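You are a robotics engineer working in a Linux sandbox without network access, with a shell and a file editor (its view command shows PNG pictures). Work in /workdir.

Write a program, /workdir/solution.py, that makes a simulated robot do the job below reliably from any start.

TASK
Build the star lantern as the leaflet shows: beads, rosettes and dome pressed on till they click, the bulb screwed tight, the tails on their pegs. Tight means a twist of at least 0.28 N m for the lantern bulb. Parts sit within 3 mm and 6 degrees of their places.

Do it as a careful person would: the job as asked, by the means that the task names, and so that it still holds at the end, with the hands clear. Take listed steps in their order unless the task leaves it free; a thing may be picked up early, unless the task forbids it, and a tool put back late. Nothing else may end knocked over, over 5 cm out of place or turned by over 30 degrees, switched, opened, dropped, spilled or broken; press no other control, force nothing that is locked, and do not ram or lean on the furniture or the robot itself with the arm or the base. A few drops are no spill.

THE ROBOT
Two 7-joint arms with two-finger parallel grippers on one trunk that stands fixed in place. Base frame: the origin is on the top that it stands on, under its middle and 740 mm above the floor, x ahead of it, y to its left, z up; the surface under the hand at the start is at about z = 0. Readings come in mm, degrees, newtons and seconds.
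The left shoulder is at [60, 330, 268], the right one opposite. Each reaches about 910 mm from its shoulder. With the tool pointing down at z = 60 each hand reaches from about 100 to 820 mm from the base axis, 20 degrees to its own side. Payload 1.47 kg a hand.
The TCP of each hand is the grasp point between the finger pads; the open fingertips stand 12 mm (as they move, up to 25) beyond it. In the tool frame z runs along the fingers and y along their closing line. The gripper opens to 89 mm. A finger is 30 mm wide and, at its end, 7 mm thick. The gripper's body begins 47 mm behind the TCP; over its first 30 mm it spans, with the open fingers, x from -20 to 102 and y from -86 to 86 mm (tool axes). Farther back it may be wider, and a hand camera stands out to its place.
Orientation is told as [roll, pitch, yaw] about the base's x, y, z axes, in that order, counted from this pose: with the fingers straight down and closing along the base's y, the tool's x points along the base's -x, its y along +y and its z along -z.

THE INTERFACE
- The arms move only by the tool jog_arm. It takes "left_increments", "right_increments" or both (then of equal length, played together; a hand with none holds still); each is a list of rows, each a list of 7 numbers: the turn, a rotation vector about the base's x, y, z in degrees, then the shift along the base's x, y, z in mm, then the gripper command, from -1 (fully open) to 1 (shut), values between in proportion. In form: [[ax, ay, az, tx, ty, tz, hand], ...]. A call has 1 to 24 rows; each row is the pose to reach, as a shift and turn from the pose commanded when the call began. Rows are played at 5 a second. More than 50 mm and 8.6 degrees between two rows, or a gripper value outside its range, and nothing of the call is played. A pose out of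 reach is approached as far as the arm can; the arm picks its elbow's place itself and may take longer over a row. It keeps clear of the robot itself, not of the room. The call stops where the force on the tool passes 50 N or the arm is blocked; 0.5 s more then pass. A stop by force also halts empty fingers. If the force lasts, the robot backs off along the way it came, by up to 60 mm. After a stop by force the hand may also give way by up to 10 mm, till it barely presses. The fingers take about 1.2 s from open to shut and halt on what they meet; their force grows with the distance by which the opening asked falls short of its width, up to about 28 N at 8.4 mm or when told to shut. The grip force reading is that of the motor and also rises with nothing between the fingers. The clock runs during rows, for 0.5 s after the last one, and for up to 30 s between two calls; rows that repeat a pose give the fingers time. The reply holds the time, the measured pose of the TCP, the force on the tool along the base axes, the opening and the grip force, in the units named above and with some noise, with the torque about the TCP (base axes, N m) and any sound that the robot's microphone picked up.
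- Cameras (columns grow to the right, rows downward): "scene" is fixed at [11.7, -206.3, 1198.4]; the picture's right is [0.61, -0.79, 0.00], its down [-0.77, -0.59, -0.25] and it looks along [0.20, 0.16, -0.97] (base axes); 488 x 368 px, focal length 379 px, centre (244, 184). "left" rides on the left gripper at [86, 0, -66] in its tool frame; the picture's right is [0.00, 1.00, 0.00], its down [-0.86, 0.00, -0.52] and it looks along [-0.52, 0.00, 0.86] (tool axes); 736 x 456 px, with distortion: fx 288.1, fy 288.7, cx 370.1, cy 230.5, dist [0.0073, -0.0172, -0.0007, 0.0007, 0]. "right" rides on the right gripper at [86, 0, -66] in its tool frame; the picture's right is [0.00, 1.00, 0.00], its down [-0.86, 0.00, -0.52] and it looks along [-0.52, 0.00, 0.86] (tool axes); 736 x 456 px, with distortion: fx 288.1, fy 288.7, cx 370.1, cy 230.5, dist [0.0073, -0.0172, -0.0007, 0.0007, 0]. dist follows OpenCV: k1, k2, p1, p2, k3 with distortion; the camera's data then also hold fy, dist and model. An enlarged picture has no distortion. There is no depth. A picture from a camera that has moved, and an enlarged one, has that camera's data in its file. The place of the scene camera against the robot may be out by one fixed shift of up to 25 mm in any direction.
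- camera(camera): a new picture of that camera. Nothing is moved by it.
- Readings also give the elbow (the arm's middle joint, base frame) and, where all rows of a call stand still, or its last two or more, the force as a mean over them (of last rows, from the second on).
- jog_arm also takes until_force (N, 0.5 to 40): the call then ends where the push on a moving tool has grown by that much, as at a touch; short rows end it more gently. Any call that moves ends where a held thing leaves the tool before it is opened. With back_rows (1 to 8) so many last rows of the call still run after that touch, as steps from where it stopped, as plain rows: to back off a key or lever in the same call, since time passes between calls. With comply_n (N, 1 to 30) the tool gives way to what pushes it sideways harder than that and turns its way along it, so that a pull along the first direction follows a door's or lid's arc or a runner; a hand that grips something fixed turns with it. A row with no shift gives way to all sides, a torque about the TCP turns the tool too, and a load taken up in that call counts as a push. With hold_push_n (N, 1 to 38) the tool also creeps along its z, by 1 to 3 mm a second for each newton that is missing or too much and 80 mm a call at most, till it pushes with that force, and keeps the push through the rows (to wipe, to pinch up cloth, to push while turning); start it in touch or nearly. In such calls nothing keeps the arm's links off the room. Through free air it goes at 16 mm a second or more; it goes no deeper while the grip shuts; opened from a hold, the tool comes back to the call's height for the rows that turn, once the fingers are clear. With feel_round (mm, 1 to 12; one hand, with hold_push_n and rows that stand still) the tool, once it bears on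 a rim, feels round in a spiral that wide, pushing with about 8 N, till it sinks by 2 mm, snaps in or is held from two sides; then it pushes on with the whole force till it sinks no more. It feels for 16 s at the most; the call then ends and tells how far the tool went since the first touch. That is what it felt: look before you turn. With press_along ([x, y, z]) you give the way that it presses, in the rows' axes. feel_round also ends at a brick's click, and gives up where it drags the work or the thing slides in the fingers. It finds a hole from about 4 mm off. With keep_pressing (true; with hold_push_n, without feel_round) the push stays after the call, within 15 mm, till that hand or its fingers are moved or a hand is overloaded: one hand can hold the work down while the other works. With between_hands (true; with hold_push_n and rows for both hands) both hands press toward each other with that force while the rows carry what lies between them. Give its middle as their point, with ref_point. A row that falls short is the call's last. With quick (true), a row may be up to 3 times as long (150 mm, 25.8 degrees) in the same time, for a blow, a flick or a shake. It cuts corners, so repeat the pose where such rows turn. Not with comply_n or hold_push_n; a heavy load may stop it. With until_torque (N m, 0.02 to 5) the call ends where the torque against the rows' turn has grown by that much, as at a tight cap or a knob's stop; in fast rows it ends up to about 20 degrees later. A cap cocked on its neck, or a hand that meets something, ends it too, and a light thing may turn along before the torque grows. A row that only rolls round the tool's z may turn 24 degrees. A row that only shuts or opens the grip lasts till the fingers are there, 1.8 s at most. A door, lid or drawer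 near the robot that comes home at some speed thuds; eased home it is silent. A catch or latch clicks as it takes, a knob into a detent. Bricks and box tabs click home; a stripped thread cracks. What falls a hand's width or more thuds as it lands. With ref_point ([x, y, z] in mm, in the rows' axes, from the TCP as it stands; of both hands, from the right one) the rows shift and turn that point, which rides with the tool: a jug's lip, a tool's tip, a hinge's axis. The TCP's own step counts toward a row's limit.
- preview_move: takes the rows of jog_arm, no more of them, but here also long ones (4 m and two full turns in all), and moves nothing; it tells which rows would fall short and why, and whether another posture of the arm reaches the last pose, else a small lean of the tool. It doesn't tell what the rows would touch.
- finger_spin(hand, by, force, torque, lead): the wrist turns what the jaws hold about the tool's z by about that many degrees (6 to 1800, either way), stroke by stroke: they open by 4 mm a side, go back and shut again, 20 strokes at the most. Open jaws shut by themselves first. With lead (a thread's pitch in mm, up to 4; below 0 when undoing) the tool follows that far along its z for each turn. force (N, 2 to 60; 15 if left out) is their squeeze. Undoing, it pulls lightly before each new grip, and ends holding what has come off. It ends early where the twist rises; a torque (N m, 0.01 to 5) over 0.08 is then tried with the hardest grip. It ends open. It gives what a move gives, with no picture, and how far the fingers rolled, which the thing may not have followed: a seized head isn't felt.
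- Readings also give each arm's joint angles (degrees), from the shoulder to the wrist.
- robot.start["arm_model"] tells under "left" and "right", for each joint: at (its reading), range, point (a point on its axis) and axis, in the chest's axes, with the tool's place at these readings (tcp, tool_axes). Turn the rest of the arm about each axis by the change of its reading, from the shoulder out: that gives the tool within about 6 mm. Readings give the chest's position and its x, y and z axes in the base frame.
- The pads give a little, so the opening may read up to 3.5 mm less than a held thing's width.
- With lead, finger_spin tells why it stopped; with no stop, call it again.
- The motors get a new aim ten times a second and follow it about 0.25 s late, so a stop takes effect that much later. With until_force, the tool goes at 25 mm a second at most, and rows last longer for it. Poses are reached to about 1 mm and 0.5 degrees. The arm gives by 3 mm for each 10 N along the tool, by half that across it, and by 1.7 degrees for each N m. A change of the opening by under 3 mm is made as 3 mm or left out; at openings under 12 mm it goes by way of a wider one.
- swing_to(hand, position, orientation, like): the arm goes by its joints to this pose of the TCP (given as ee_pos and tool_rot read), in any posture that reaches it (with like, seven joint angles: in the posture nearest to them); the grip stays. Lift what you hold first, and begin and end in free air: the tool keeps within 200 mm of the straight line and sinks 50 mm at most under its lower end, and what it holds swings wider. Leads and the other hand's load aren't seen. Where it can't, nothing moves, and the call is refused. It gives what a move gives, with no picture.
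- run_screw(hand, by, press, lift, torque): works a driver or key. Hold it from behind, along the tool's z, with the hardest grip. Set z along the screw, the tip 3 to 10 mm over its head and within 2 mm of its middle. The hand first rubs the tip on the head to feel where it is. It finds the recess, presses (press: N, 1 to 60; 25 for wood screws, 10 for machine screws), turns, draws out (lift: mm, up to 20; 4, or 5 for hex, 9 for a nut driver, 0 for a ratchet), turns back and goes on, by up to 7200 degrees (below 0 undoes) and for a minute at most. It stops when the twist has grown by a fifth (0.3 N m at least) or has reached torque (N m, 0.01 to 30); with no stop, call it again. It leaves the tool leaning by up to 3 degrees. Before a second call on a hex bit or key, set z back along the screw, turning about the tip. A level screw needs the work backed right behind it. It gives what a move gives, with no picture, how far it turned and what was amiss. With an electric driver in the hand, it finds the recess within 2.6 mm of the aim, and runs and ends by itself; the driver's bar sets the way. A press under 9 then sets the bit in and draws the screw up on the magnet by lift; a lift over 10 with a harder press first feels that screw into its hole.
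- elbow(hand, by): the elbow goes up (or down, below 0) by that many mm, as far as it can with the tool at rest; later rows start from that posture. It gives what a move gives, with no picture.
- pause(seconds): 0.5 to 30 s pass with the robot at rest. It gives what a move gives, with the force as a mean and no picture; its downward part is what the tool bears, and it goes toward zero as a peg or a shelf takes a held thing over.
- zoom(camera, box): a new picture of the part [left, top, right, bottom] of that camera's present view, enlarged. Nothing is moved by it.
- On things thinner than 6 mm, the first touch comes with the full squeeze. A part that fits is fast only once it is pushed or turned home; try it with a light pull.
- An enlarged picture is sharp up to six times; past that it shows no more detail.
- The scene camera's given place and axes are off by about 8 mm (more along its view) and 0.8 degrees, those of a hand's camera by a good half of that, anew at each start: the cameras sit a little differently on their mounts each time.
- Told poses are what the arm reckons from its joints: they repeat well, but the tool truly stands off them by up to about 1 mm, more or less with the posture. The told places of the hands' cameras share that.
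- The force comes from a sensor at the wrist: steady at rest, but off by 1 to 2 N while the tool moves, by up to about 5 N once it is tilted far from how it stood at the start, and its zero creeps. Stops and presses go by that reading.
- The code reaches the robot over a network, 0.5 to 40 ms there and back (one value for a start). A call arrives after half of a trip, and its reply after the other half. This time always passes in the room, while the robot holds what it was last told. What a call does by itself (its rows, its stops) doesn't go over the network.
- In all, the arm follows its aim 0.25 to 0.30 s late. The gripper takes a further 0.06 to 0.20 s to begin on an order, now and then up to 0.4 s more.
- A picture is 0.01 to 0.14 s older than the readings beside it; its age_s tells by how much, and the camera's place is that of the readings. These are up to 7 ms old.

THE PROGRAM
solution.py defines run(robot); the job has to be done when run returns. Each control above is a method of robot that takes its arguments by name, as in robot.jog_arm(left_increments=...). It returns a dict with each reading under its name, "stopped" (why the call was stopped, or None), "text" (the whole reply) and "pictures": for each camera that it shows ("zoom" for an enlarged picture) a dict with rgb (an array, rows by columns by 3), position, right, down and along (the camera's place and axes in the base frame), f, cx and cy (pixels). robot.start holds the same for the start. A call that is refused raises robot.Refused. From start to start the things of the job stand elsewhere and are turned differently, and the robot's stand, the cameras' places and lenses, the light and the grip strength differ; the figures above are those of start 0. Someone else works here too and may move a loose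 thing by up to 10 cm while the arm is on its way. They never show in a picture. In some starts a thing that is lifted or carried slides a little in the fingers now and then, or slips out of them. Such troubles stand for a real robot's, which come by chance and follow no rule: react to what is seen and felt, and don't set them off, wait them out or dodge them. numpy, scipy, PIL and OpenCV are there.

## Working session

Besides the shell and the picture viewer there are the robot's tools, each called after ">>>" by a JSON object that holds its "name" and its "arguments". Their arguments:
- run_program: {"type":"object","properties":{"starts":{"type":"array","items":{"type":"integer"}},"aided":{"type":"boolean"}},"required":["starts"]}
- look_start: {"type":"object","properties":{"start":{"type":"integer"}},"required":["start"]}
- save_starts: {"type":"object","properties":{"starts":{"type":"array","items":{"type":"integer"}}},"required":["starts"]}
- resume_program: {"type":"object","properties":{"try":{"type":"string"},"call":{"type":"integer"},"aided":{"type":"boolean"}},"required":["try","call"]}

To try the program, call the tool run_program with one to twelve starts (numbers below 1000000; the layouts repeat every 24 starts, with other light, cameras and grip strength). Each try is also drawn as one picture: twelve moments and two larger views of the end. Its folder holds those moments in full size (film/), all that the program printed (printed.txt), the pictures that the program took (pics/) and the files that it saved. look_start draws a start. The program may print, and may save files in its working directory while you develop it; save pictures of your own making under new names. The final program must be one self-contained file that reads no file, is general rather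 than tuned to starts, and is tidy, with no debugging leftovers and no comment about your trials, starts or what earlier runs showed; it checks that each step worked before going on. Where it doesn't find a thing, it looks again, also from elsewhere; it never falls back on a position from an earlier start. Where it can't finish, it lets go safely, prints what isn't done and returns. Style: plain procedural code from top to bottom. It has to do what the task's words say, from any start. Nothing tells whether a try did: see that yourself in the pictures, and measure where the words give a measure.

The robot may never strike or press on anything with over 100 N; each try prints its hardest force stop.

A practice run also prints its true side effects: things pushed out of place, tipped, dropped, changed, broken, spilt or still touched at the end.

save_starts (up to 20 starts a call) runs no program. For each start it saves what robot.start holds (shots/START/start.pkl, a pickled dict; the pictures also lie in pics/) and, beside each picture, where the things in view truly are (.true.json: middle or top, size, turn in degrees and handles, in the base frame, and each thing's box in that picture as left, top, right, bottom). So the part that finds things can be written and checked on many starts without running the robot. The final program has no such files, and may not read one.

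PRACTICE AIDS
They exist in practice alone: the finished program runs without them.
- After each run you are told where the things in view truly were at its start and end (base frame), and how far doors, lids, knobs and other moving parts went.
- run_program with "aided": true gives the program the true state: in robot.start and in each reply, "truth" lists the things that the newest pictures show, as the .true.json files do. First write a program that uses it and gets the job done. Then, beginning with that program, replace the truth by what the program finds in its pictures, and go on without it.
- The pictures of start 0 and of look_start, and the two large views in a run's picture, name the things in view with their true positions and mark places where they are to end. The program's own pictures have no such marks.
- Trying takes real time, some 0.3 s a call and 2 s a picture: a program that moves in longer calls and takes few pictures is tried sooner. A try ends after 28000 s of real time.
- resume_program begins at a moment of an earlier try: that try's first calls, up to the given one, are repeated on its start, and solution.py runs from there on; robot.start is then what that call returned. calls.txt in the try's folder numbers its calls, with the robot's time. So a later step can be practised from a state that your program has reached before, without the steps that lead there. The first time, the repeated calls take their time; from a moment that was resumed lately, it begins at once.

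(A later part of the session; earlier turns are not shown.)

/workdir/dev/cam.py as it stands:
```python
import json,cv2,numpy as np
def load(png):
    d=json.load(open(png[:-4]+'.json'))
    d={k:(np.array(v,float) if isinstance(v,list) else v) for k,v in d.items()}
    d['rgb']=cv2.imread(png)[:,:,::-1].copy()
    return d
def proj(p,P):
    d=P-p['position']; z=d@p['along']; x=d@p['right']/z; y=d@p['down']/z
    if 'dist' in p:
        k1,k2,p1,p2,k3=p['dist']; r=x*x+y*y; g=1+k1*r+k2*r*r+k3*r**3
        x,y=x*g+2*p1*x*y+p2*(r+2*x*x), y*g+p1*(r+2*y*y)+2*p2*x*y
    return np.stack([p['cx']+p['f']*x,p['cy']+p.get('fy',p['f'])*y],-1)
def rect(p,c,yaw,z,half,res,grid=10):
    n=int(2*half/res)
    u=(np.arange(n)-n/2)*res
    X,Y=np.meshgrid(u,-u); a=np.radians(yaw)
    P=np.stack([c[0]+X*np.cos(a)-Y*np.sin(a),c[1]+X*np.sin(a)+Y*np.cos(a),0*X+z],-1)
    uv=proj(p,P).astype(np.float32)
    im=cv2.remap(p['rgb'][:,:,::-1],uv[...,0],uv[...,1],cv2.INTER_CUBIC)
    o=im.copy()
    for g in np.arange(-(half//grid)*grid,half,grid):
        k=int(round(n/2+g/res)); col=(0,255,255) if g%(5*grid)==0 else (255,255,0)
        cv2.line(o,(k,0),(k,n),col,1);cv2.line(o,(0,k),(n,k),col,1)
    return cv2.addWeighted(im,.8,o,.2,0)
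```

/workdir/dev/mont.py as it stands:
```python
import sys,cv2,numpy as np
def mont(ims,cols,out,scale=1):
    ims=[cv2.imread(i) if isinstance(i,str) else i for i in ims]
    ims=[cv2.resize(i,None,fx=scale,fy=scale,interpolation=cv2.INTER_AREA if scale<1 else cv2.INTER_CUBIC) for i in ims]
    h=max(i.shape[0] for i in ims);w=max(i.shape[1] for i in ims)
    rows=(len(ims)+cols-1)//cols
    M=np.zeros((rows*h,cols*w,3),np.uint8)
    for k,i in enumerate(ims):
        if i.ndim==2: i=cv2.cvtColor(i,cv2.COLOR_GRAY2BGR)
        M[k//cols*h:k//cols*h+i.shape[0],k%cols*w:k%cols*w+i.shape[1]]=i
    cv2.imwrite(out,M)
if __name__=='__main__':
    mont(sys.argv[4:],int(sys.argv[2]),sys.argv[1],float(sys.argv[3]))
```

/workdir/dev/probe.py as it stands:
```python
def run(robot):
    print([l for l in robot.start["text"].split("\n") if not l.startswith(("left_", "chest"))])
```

```bash
cd /workdir && sed -n 1,240p runs/043_start2420/calls.txt | awk '{printf "%s:%s:%s  ", $1,$2,substr($4,1,3)} END{print ""}'; cat dev/episodes.py
```

```text
1:1.2:jog  2:2.2:jog  3:4.8:swi  4:8.1:swi  5:10.1:jog  6:10.1:cam  7:12.9:jog  8:13.0:cam  9:15.2:jog  10:16.5:swi  11:18.7:jog  12:18.8:cam  13:21.6:jog  14:21.6:cam  15:23.4:swi  16:23.4:cam  17:26.2:jog  18:26.3:cam  19:28.5:jog  20:30.1:swi  21:32.3:jog  22:32.4:cam  23:35.2:jog  24:35.2:cam  25:38.2:swi  26:40.2:jog  27:40.2:cam  28:43.0:jog  29:43.0:cam  30:45.1:jog  31:46.4:swi  32:48.6:jog  33:48.6:cam  34:51.5:jog  35:51.5:cam  36:53.3:swi  37:53.4:cam  38:56.1:jog  39:56.2:cam  40:58.4:jog  41:60.9:swi  42:63.8:jog  43:63.9:cam  44:66.7:jog  45:66.7:cam  46:78.0:jog  47:80.0:jog  48:80.0:cam  49:84.0:jog  50:84.0:cam  51:88.0:jog  52:88.1:cam  53:89.5:jog  54:92.5:swi  55:95.7:swi  56:98.3:jog  57:98.3:cam  58:102.4:jog  59:102.4:cam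  60:106.4:jog  61:106.4:cam  62:135.1:jog  63:138.8:swi  64:141.9:swi  65:144.8:jog  66:144.8:cam  67:146.5:jog  68:148.0:jog  69:149.7:jog  70:155.2:jog  71:156.2:jog  72:156.2:cam  73:156.3:zoo  74:159.6:jog  75:160.7:jog  76:161.7:jog  77:163.3:jog  78:168.2:jog  79:168.2:cam  80:170.1:jog  81:170.1:cam  82:174.0:jog  83:174.0:cam  84:177.8:jog  85:177.8:cam  86:183.5:jog  87:185.1:jog  88:185.2:cam  89:185.2:zoo  90:189.0:jog  91:189.1:cam  92:189.1:zoo  93:192.9:jog  94:193.0:cam  95:193.0:zoo  96:201.1:jog  97:201.1:cam  98:202.9:jog  99:204.4:jog  100:206.4:jog  101:211.4:jog  102:211.4:cam  103:211.5:zoo  104:212.5:jog  105:214.2:jog  106:215.8:jog  107:217.1:jog  108:220.0:jog  109:222.6:swi  110:222.6:cam  111:225.3:jog  112:225.3:cam  113:229.2:jog  114:229.2:cam  115:233.0:jog  116:233.1:cam  117:238.7:jog  118:240.3:jog  119:240.3:cam  120:240.4:zoo  121:244.2:jog  122:244.2:cam  123:244.3:zoo  124:248.1:jog  125:248.1:cam  126:248.2:zoo  127:255.8:jog  128:255.8:cam  129:257.5:jog  130:259.1:jog  131:260.8:jog  132:265.9:jog  133:265.9:cam  134:266.0:zoo  135:270.6:jog  136:272.2:jog  137:273.6:jog  138:273.6:cam  139:276.8:jog  140:276.9:cam  141:278.8:jog  142:280.3:jog  143:282.0:jog  144:287.5:jog  145:288.9:jog  146:288.9:cam  147:289.0:zoo  148:294.1:jog  149:295.7:jog  150:297.1:jog  151:297.1:cam  152:300.3:jog  153:302.6:swi  154:304.6:swi  155:307.4:jog  156:307.4:cam  157:309.4:jog  158:310.9:jog  159:312.6:jog  160:318.1:jog  161:322.5:jog  162:322.5:cam  163:322.6:zoo  164:327.4:jog  165:328.9:jog  166:330.3:jog  167:330.4:cam  168:332.9:jog  169:336.4:swi  170:338.2:jog  171:338.3:cam  172:340.1:jog  173:341.6:jog  174:343.4:jog  175:348.8:jog  176:352.6:jog  177:352.6:cam  178:352.7:zoo  179:357.5:jog  180:359.1:jog  181:360.5:jog  182:360.5:cam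  183:363.2:jog  184:365.7:swi  185:367.5:jog  186:367.5:cam  187:369.0:jog  188:370.5:jog  189:372.3:jog  190:377.8:jog  191:381.9:jog  192:382.0:cam  193:382.0:zoo  194:387.4:jog  195:388.9:jog  196:390.3:jog  197:390.4:cam  198:395.6:jog  199:398.7:swi  200:401.3:swi  201:404.9:jog  202:404.9:cam  203:406.4:jog  204:408.1:jog  205:409.9:jog  206:415.3:jog  207:418.1:jog  208:418.1:cam  209:418.2:zoo  210:421.6:jog  211:424.6:jog  212:427.0:jog  213:428.4:jog  214:428.4:cam  215:431.4:jog  216:434.2:swi  217:436.8:jog  218:436.8:cam  219:438.4:jog  220:440.1:jog  221:441.9:jog  222:447.3:jog  223:450.1:jog  224:450.1:cam  225:450.2:zoo  226:453.8:jog  227:456.7:jog  228:458.7:jog  229:460.1:jog  230:460.1:cam  231:462.9:jog  232:464.8:swi  233:466.6:jog  234:466.7:cam  235:468.2:jog  236:469.9:jog  237:471.7:jog  238:477.1:jog  239:478.9:jog  240:478.9:cam  
"""search episodes in runs of the final build: the two pictures before each and the last close-up of it"""
exec(open('/workdir/dev/lib.py').read())
rows=[]
for run in sys.argv[2:]:
    calls=[l.split() for l in open(run+'/calls.txt') if l[0].isdigit()]
    s=''.join({'camera':'C','zoom':'Z','jog_arm':'j','swing_to':'s','finger_spin':'F'}.get(c[3],'?') for c in calls)
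    fs=sorted((f for f in glob.glob(run+'/pics/*.png') if '/000_' not in f),key=lambda f:int(f.split('/')[-1].split('_')[0]))
    idx=[i for i,c in enumerate(s) if c in 'CZ']; assert len(idx)==len(fs),(len(idx),len(fs))
    height=[json.load(open(f[:-3]+'json')) for f in fs]
    height=[h.get('position') or h.get('position_mm') for h in height]
    high=[s[i]=='C' and h[2]>225 for i,h in zip(idx,height)]
    first=high.index(False); eps=[]
    k=first
    while k<len(fs):
        if high[k]:
            e=k
            while e<len(fs) and high[e]: e+=1
            z=e
            while z+1<len(fs) and s[idx[z]]=='C' and s[idx[z+1]]=='Z': z+=2
            if e<len(fs) and e-k>1 and idx[k]>56: eps.append((k,e,z))
            k=z
        k+=1
    print(run,[(idx[k]+1,calls[idx[k]][1],e-k,(z-e)//2,s[idx[k-1]:idx[k]]) for k,e,z in eps],'spins',s.count('F'))
    for k,e,z in eps:
        t=[cv2.resize(cv2.imread(fs[i]),(368,228),interpolation=cv2.INTER_AREA) for i in (k-1,z-1)]
        t=np.uint8(255*(np.hstack(t)/255)**.8); cv2.putText(t,run.split('start')[1]+' @%d'%(idx[k]+1),(5,20),0,.6,(255,255,255),2); rows.append(t)
while len(rows)%2: rows.append(0*rows[0])
cv2.imwrite(sys.argv[1],np.vstack([np.hstack(rows[i:i+2]) for i in range(0,len(rows),2)]))
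```

```bash
cd /workdir && cp dev/probe.py solution.py && cat > dev/t60.py <<'E'
exec(open('/workdir/dev/lib.py').read())
run=sys.argv[2]; want=[int(a) for a in sys.argv[3:]]
calls=[l.split() for l in open(run+'/calls.txt') if l[0].isdigit()]
fs=sorted((f for f in glob.glob(run+'/pics/*.png') if '/000_' not in f),key=lambda f:int(f.split('/')[-1].split('_')[0]))
idx=[int(c[0]) for c in calls if c[3] in('camera','zoom')]
t=[]
for w in want:
    im=cv2.imread(fs[idx.index(w)]); im=cv2.resize(im,(600,372),interpolation=cv2.INTER_AREA); im=np.uint8(255*(im/255)**.8)
    cv2.putText(im,str(w),(5,25),0,.8,(255,255,255),2); t.append(im)
while len(t)%3: t.append(0*t[0])
cv2.imwrite(sys.argv[1],np.vstack([np.hstack(t[i:i+3]) for i in range(0,len(t),3)]))
E
python3 dev/t60.py pics/t60.png runs/043_start2420 66 72 73 79 88 95 97 102 103 110 126 128
```

```text
(no output)
```

View /workdir/pics/t60.png

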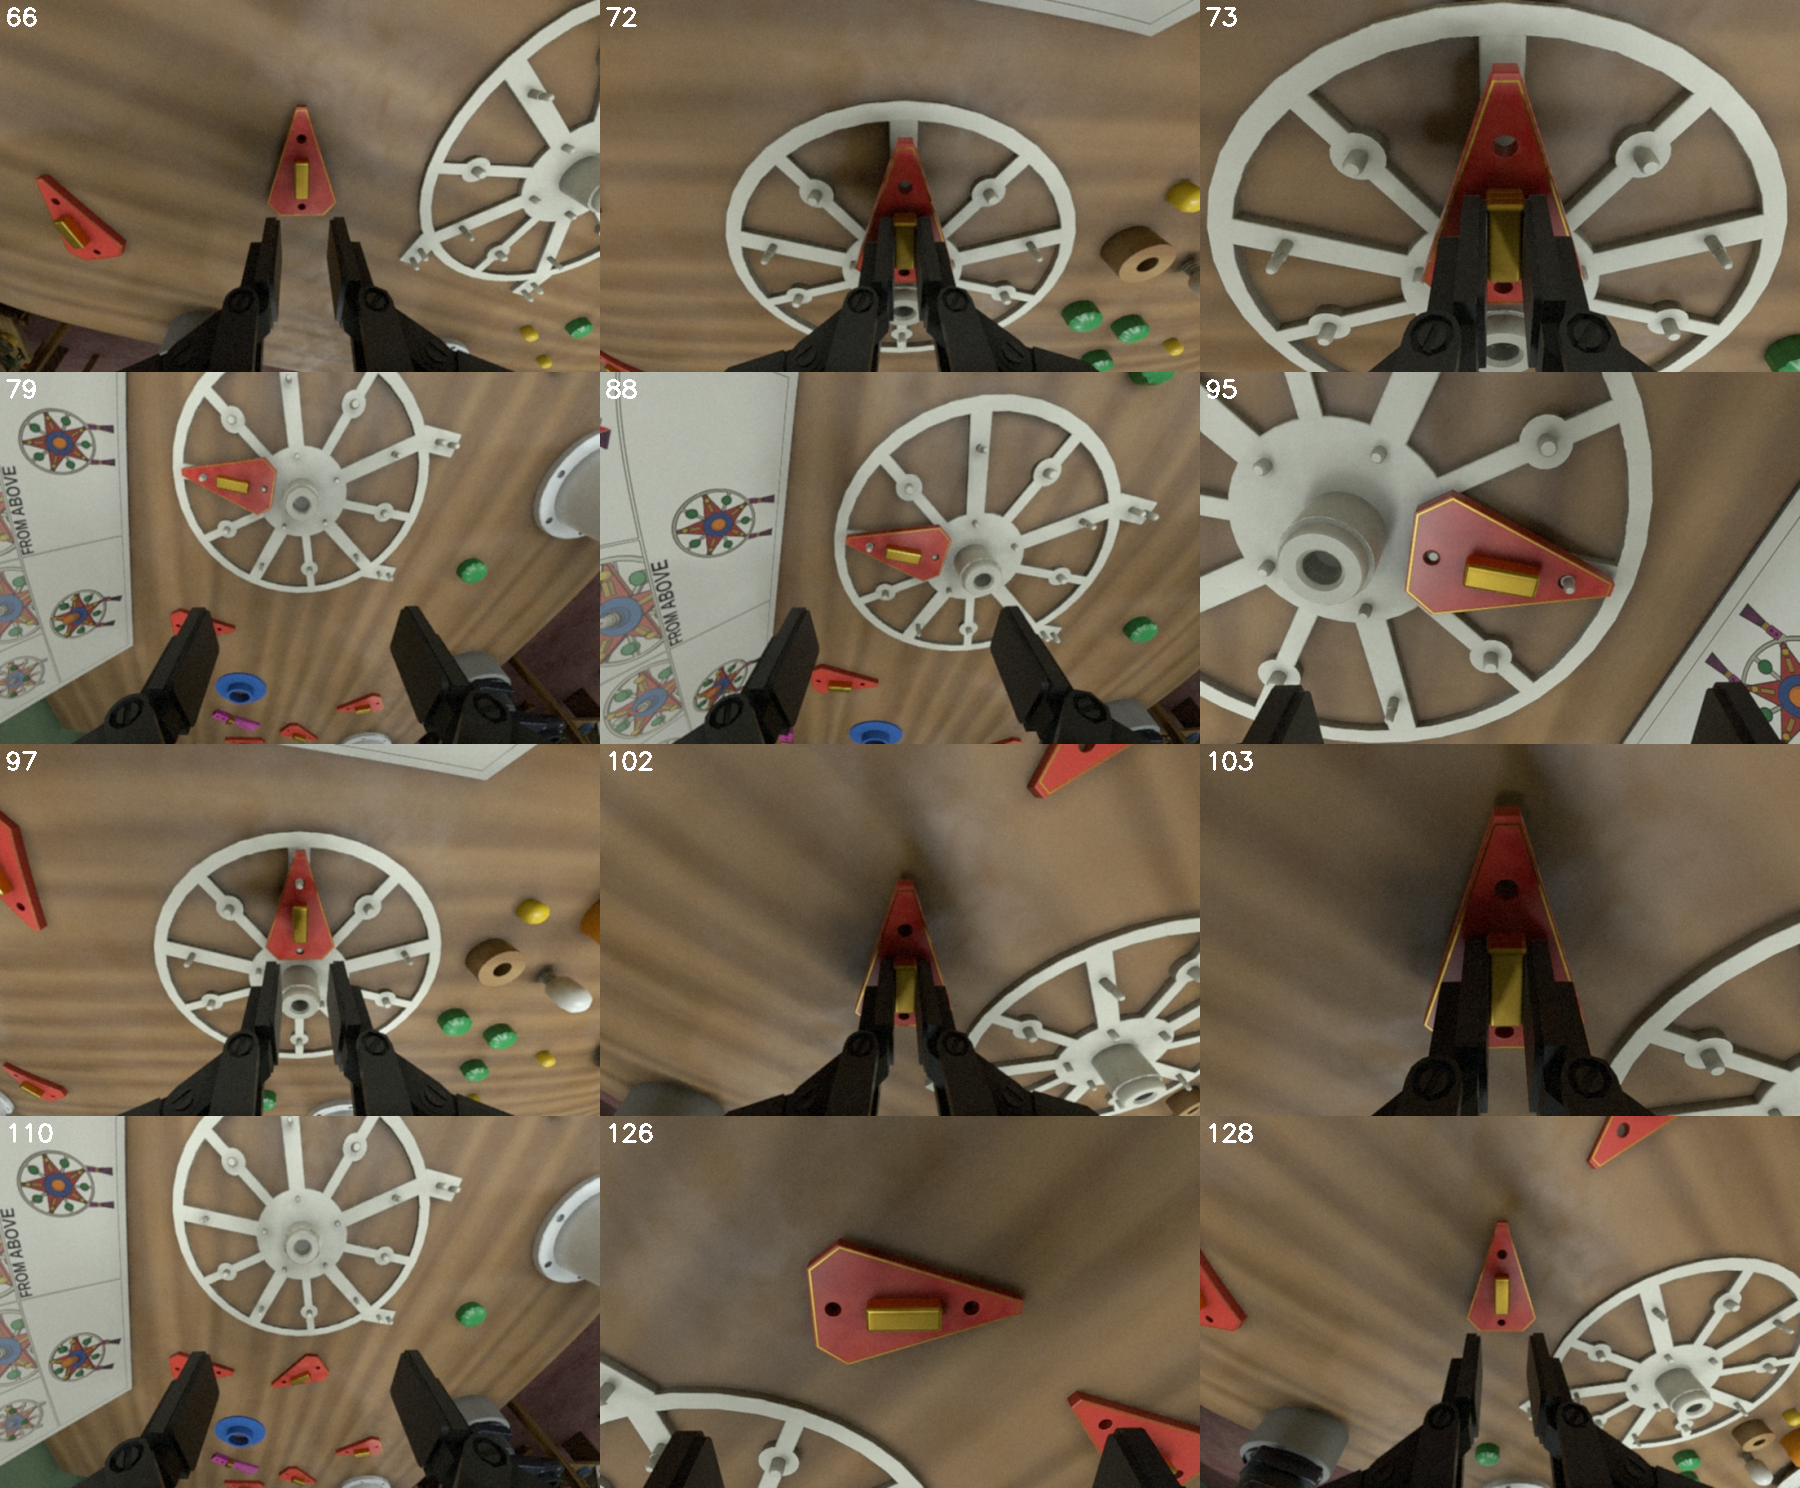

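>>> {"name": "resume_program", "arguments": {"try": "043_start2420", "call": 108}}

```text
start 2420: the program ran to its end; ended at 220 s after 0 calls; force stops 1, the hardest at 50 N; side effects: none; picture: runs/047_start2420/film.png
truly, at the start (base frame, mm): lantern frame middle [374.0, -234.0, 21.0], turned -87.0 degrees; red star point middle [286.0, -12.0, 10.0], turned 25.0 degrees; red star point middle [148.0, 157.0, 10.0], turned 33.0 degrees; red star point middle [233.0, 306.0, 10.0], turned 158.0 degrees; red star point middle [356.0, 383.0, 10.0], turned -6.0 degrees; red star point middle [471.0, 1.0, 10.0], turned -173.0 degrees; blue collar middle [393.0, 160.0, 9.0], turned -99.0 degrees; pink lantern tail middle [550.0, 228.0, 7.0], turned 90.0 degrees; pink lantern tail middle [389.0, 281.0, 7.0], turned 154.0 degrees; yellow bead middle [463.0, -428.0, 9.0], turned 49.0 degrees; green rosette middle [218.0, -490.0, 9.0], turned 8.0 degrees; yellow bead middle [182.0, -415.0, 9.0], turned -29.0 degrees; green rosette middle [294.0, -488.0, 9.0], turned -117.0 degrees; yellow bead middle [243.0, -585.0, 9.0], turned 71.0 degrees; green rosette middle [131.0, -195.0, 9.0], turned 118.0 degrees; yellow bead middle [126.0, -533.0, 9.0], turned -30.0 degrees
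truly, at the end (base frame, mm): lantern frame middle [373.0, -234.0, 21.0], turned -87.0 degrees; red star point middle [327.0, -23.0, 10.0], turned 45.0 degrees; red star point middle [148.0, 157.0, 10.0], turned 33.0 degrees; red star point middle [233.0, 306.0, 10.0], turned 158.0 degrees; red star point middle [356.0, 383.0, 10.0], turned -6.0 degrees; red star point middle [471.0, 1.0, 10.0], turned -173.0 degrees; blue collar middle [393.0, 160.0, 9.0], turned -99.0 degrees; pink lantern tail middle [550.0, 228.0, 7.0], turned 90.0 degrees; pink lantern tail middle [389.0, 281.0, 7.0], turned 154.0 degrees; yellow bead middle [463.0, -428.0, 9.0], turned 49.0 degrees; green rosette middle [218.0, -490.0, 9.0], turned 8.0 degrees; yellow bead middle [182.0, -415.0, 9.0], turned -29.0 degrees; green rosette middle [294.0, -488.0, 9.0], turned -117.0 degrees; yellow bead middle [243.0, -585.0, 9.0], turned 71.0 degrees; green rosette middle [131.0, -195.0, 9.0], turned 118.0 degrees; yellow bead middle [126.0, -533.0, 9.0], turned -30.0 degrees
['time_s: 220.0', 'right_ee_pos: [322.0, -28.4, 189.9]', 'right_tool_rot: [0.0, 0.2, -134.8]', 'right_wrist_force: [0.0, -0.3, -0.5]', 'right_mean force: [-0.28, -0.45, -0.02]', 'right_wrist_torque: [0.06, 0.0, -0.01]', 'right_width: 88.7', 'right_finger_force: 0.0', 'right_joint angles: [32.6, -11.4, 15.9, 135.3, 3.7, 55.5, 0.9]', 'right_elbow: [45.0, -322.1, 565.1]', "right joints allow a turn about the tool's z of: [180.0, -180.0]", 'stops so far: 1, the hardest at 50 N']
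```

>>> {"name": "resume_program", "arguments": {"try": "043_start2420", "call": 74}}

```text
start 2420: the program ran to its end; ended at 160 s after 0 calls; force stops 1, the hardest at 50 N; side effects: sl point is still touched; picture: runs/048_start2420/film.png
truly, at the start (base frame, mm): lantern frame middle [374.0, -234.0, 21.0], turned -87.0 degrees; red star point middle [286.0, -12.0, 10.0], turned 25.0 degrees; red star point middle [148.0, 157.0, 10.0], turned 33.0 degrees; red star point middle [233.0, 306.0, 10.0], turned 158.0 degrees; red star point middle [356.0, 383.0, 10.0], turned -6.0 degrees; red star point middle [471.0, 1.0, 10.0], turned -173.0 degrees; blue collar middle [393.0, 160.0, 9.0], turned -99.0 degrees; pink lantern tail middle [550.0, 228.0, 7.0], turned 90.0 degrees; pink lantern tail middle [389.0, 281.0, 7.0], turned 154.0 degrees; yellow bead middle [463.0, -428.0, 9.0], turned 49.0 degrees; green rosette middle [218.0, -490.0, 9.0], turned 8.0 degrees; yellow bead middle [182.0, -415.0, 9.0], turned -29.0 degrees; green rosette middle [294.0, -488.0, 9.0], turned -117.0 degrees; yellow bead middle [243.0, -585.0, 9.0], turned 71.0 degrees; green rosette middle [131.0, -195.0, 9.0], turned 118.0 degrees; yellow bead middle [126.0, -533.0, 9.0], turned -30.0 degrees
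truly, at the end (base frame, mm): lantern frame middle [374.0, -234.0, 21.0], turned -87.0 degrees; red star point middle [455.0, -230.0, 16.0], turned 3.0 degrees; red star point middle [148.0, 157.0, 10.0], turned 33.0 degrees; red star point middle [233.0, 306.0, 10.0], turned 158.0 degrees; red star point middle [356.0, 383.0, 10.0], turned -6.0 degrees; red star point middle [471.0, 1.0, 10.0], turned -173.0 degrees; blue collar middle [393.0, 160.0, 9.0], turned -99.0 degrees; pink lantern tail middle [550.0, 228.0, 7.0], turned 90.0 degrees; pink lantern tail middle [389.0, 281.0, 7.0], turned 154.0 degrees; yellow bead middle [463.0, -428.0, 9.0], turned 49.0 degrees; green rosette middle [218.0, -490.0, 9.0], turned 8.0 degrees; green rosette middle [294.0, -488.0, 9.0], turned -117.0 degrees; yellow bead middle [243.0, -585.0, 9.0], turned 71.0 degrees; green rosette middle [568.0, -558.0, 9.0], turned 26.0 degrees; yellow bead middle [594.0, -461.0, 9.0], turned 80.0 degrees; green rosette middle [319.0, -418.0, 9.0], turned 43.0 degrees
['time_s: 159.6', 'right_ee_pos: [450.8, -229.7, 49.4]', 'right_tool_rot: [0.2, -0.2, -176.7]', 'right_wrist_force: [0.3, -0.3, 2.8]', 'right_wrist_torque: [0.03, 0.06, -0.01]', 'right_width: 10.4', 'right_finger_force: 0.0', 'right_joint angles: [29.6, 7.3, -14.8, 142.5, 3.3, 30.7, 8.8]', 'right_elbow: [142.9, -298.0, 552.1]', "right joints allow a turn about the tool's z of: [170.0, -190.0]", 'stops so far: 1, the hardest at 50 N', 'stopped in row 14 (right hand): the force on the tool passed its limit at 50 N (the readings are from after the stop); the commanded pose is now the measured one']
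```

```bash
cd /workdir && sed -n 1395,1462p dev/final_043.py; grep -n "^def command" -A45 dev/final_043.py; grep -n "^def holding" -A25 dev/final_043.py
```

```text
            job["frame"], job["frame lost"] = at_height(level(frame), 0), False
            return frame
    job["frame lost"] = True
    return None


def release(job, hand):
    """Opens the fingers and draws them up and away."""
    load = job["load"].pop()
    job["last seen"] = (hand_pose(job, hand) @ load["held"])[:3, 3]
    if opening(job, hand) > 6:
        set_fingers(job, hand, opening(job, hand) + 12)
    else:
        print(f"A {load['kind']} has slipped out of the fingers.")
    rise(job, hand, 60)


def set_down(job, hand, spot):
    """Puts the held part on the table at this pose, or else where the hand is, and lets go of it."""
    load = job["load"][0]
    kind, upright = load["kind"], tilt(spot) < 1
    if holding(job, hand, kind) and carry(job, hand, raised(best_stance(job, hand, spot), 15)):
        measure_load(job, hand, photo(job, hand))
        load["pose"] = at_height(level(load["pose"]) if upright else load["pose"], spot[2, 3])
        move(job, hand, [raised(load["pose"] @ inv(load["held"]), 10)], step=6)
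    if holding(job, hand, kind):
        lowest = apply(hand_pose(job, hand) @ load["held"], corners_of(kind))[:, 2].min()
        move(job, hand, [raised(hand_pose(job, hand), -lowest - 4)], step=3, until_force=4)
    release(job, hand)


def line_up(job, hand, seat):
    """Brings the held part exactly over its seat. Returns the hand's pose for the seated part, or None."""
    load = job["load"][0]
    kind, S = load["kind"], SEATS[load["kind"]][seat]
    above = ENTRIES[kind] - S[2, 3] + 10
    H = best_stance(job, hand, job["frame"] @ S, seat_turns(kind))
    if not carry(job, hand, raised(H, above)):
        return None
    for _ in range(4):
        pic, load["pose"] = photo(job, hand), hand_pose(job, hand) @ load["held"]
        frame = measure_frame(job, pic)
        if frame is None or not holding(job, hand, kind):
            return None
        measure_load(job, hand, pic)
        turned = load["pose"] if kind in ROUND else frame @ S
        H = pose(*(frame @ S)[:3, 3], heading(turned[:, 0])) @ inv(load["held"])
        change = to_vector(inv(raised(H, above)) @ hand_pose(job, hand))
        if norm(change) < 5:
            return H
        move(job, hand, [raised(H, above)])
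    return None


def lower_onto(job, hand, H):
    """Lowers the held part over its peg, dabbing round for the peg if need be. Returns whether it went on."""
    kind = job["load"][0]["kind"]
    clear = ENTRIES[kind] - SEATS[kind][0][2, 3] + 3
    for aside in [np.zeros(3), *1.2 * circle([0, 180, 60, 240, 120, 300]), *2.3 * circle([0, 180])]:
        aim = pose(*level(H)[:3, :3] @ aside) @ H
        for heights, force in (([clear] * 3 + [3, 2, 1, 0, -1, -2], 4), ([], 8)):
            move(job, hand, [raised(aim, z) for z in [*heights, -3]], step=2, until_force=force)
            if hand_pose(job, hand)[2, 3] < H[2, 3] + RESTS[kind] or not holding(job, hand, kind):
                return holding(job, hand, kind)
        clear = max(clear, hand_pose(job, hand)[2, 3] - H[2, 3] + 3)
    return False


789:def command(job, control, **arguments):
790-    """Calls one of the robot's controls and keeps its readings. Returns why it stopped, if it did."""
791-    job["read"] = getattr(job["robot"], control)(**arguments)
792-    job["clicks"] += any(line.startswith("heard") and "snap" in line for line in job["read"]["text"].splitlines())
793-    return job["read"]["stopped"]
794-
795-
796-def hand_pose(job, hand):
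797-    """The hand's frame has its origin at the TCP, z up from the fingers and the camera toward -x."""
798-    roll, pitch, yaw = job["read"][hand + "_tool_rot"]
799-    return pose(*job["read"][hand + "_ee_pos"], yaw, pitch, roll)
800-
801-
802-def opening(job, hand):
803-    return job["read"][hand + "_width"]
804-
805-
806-def is_at(job, hand, H):
807-    miss = to_vector(inv(H) @ hand_pose(job, hand))
808-    return norm(miss[:3]) < 6 and norm(miss[3:]) < 3
809-
810-
811-def move(job, hand, goals, width=None, step=40.0, **options):
812-    """Takes the hand through these poses, with the fingers asked to this width. Returns why it stopped, if it did."""
813-    if width is not None:
814-        job["grip"][hand] = float(np.clip(1 - 2 * width / 89, -1, 1))
815-    way = [hand_pose(job, hand)]
816-    for goal in goals:
817-        last = way[-1]
818-        change = to_vector(inv(last) @ goal)
819-        count = int(max(norm(change[:3]) / step, norm(change[3:]) / min(step, 8))) + 1
820-        way += [last @ from_vector(change * k / count) for k in range(1, count + 1)]
821-    way.append(way[-1])
822-    for first in range(1, len(way), 24):
823-        here = way[first - 1]
824-        if not is_at(job, hand, here):
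825-            return "out of reach"
826-        rows = [[*to_vector(H @ inv(here))[3:].tolist(), *(H - here)[:3, 3].tolist(), job["grip"][hand]]
827-                for H in way[first:first + 24]]
828-        if command(job, "jog_arm", **{hand + "_increments": rows}, **options):
829-            break
830-    return job["read"]["stopped"]
831-
832-
833-def set_fingers(job, hand, width):
834-    move(job, hand, [hand_pose(job, hand)] * 2, width)
1315:def holding(job, hand, kind):
1316-    return abs(opening(job, hand) - GRIPS[kind][2]) < 4.5
1317-
1318-
1319-def pick(job, hand, thing, grip, roll):
1320-    """Goes over a loose part, looks where exactly it lies and takes it. Returns whether the hand holds it."""
1321-    kind, jaws = thing["kind"], jaw_width(thing["kind"], thing["pose"])
1322-    held, grip = inv(grip) @ pose(z=-rolled(kind, roll)[2, 3]), rolled(kind, roll) @ grip
1323-    points = np.vstack([hand_points(jaws), hand_points(GRIPS[kind][2])])
1324-    if not (park(job, other(hand)) and go(job, hand, raised(doorstep(thing["pose"] @ grip, points), 70), jaws)):
1325-        return False
1326-    pic = photo(job, hand)
1327-    T, match = fit_resting(job, pic, kind, thing["pose"], 16)
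1328-    colour = colour_share(job, pic, kind, T)
1329-    room = crowding(height_maps(job, thing), apply(thing["pose"] @ grip, points))
1330-    forget(job, thing)
1331-    if match + colour < 1.15 or min(match, colour) < 0.25:
1332-        return False
1333-    thing, H = dict(thing, pose=T, held=held), T @ grip
1334-    note_things(job, [pic], [thing])
1335-    job["loose"].append(thing)
1336-    if crowding(height_maps(job, thing), apply(H, points)) > room + 90:
1337-        return False
1338-    door, clear = doorstep(H, points), apply(T, corners_of(kind))[:, 2].max() + 10 - apply(H, points)[:, 2].min()
1339-    move(job, hand, [raised(door, min(clear, 65))])
1340-    if apart(door, H):
```

>>> {"name": "resume_program", "arguments": {"try": "043_start2420", "call": 76}}

```text
start 2420: the program ran to its end; ended at 163 s after 0 calls; force stops 0; side effects: sl point is still touched; picture: runs/049_start2420/film.png
truly, at the start (base frame, mm): lantern frame middle [374.0, -234.0, 21.0], turned -87.0 degrees; red star point middle [286.0, -12.0, 10.0], turned 25.0 degrees; red star point middle [148.0, 157.0, 10.0], turned 33.0 degrees; red star point middle [233.0, 306.0, 10.0], turned 158.0 degrees; red star point middle [356.0, 383.0, 10.0], turned -6.0 degrees; red star point middle [471.0, 1.0, 10.0], turned -173.0 degrees; blue collar middle [393.0, 160.0, 9.0], turned -99.0 degrees; pink lantern tail middle [550.0, 228.0, 7.0], turned 90.0 degrees; pink lantern tail middle [389.0, 281.0, 7.0], turned 154.0 degrees; yellow bead middle [463.0, -428.0, 9.0], turned 49.0 degrees; green rosette middle [218.0, -490.0, 9.0], turned 8.0 degrees; yellow bead middle [182.0, -415.0, 9.0], turned -29.0 degrees; green rosette middle [294.0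, -488.0, 9.0], turned -117.0 degrees; yellow bead middle [243.0, -585.0, 9.0], turned 71.0 degrees; green rosette middle [131.0, -195.0, 9.0], turned 118.0 degrees; yellow bead middle [126.0, -533.0, 9.0], turned -30.0 degrees
truly, at the end (base frame, mm): lantern frame middle [374.0, -234.0, 21.0], turned -87.0 degrees; red star point middle [455.0, -229.0, 34.0], turned 3.0 degrees; red star point middle [148.0, 157.0, 10.0], turned 33.0 degrees; red star point middle [233.0, 306.0, 10.0], turned 158.0 degrees; red star point middle [356.0, 383.0, 10.0], turned -6.0 degrees; red star point middle [471.0, 1.0, 10.0], turned -173.0 degrees; blue collar middle [393.0, 160.0, 9.0], turned -99.0 degrees; pink lantern tail middle [550.0, 228.0, 7.0], turned 90.0 degrees; pink lantern tail middle [389.0, 281.0, 7.0], turned 154.0 degrees; yellow bead middle [463.0, -428.0, 9.0], turned 49.0 degrees; green rosette middle [218.0, -490.0, 9.0], turned 8.0 degrees; yellow bead middle [182.0, -415.0, 9.0], turned -29.0 degrees; green rosette middle [294.0, -488.0, 9.0], turned -117.0 degrees; yellow bead middle [243.0, -585.0, 9.0], turned 71.0 degrees; green rosette middle [131.0, -195.0, 9.0], turned 118.0 degrees; green rosette middle [319.0, -418.0, 9.0], turned 43.0 degrees
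['time_s: 163.2', 'right_ee_pos: [450.0, -229.9, 60.1]', 'right_tool_rot: [0.2, -0.3, -176.8]', 'right_wrist_force: [0.0, -0.3, -0.1]', 'right_wrist_torque: [0.04, 0.01, -0.01]', 'right_width: 12.1', 'right_finger_force: 28.0', 'right_joint angles: [29.6, 5.5, -14.9, 142.3, 2.3, 32.7, 9.6]', 'right_elbow: [134.9, -303.0, 555.1]', "right joints allow a turn about the tool's z of: [170.0, -180.0]"]
```

```bash
cd /workdir && cp dev/final_043.py solution.py && md5sum solution.py
```

```text
7667eb334412940096472d91dacb45fc  solution.py
```

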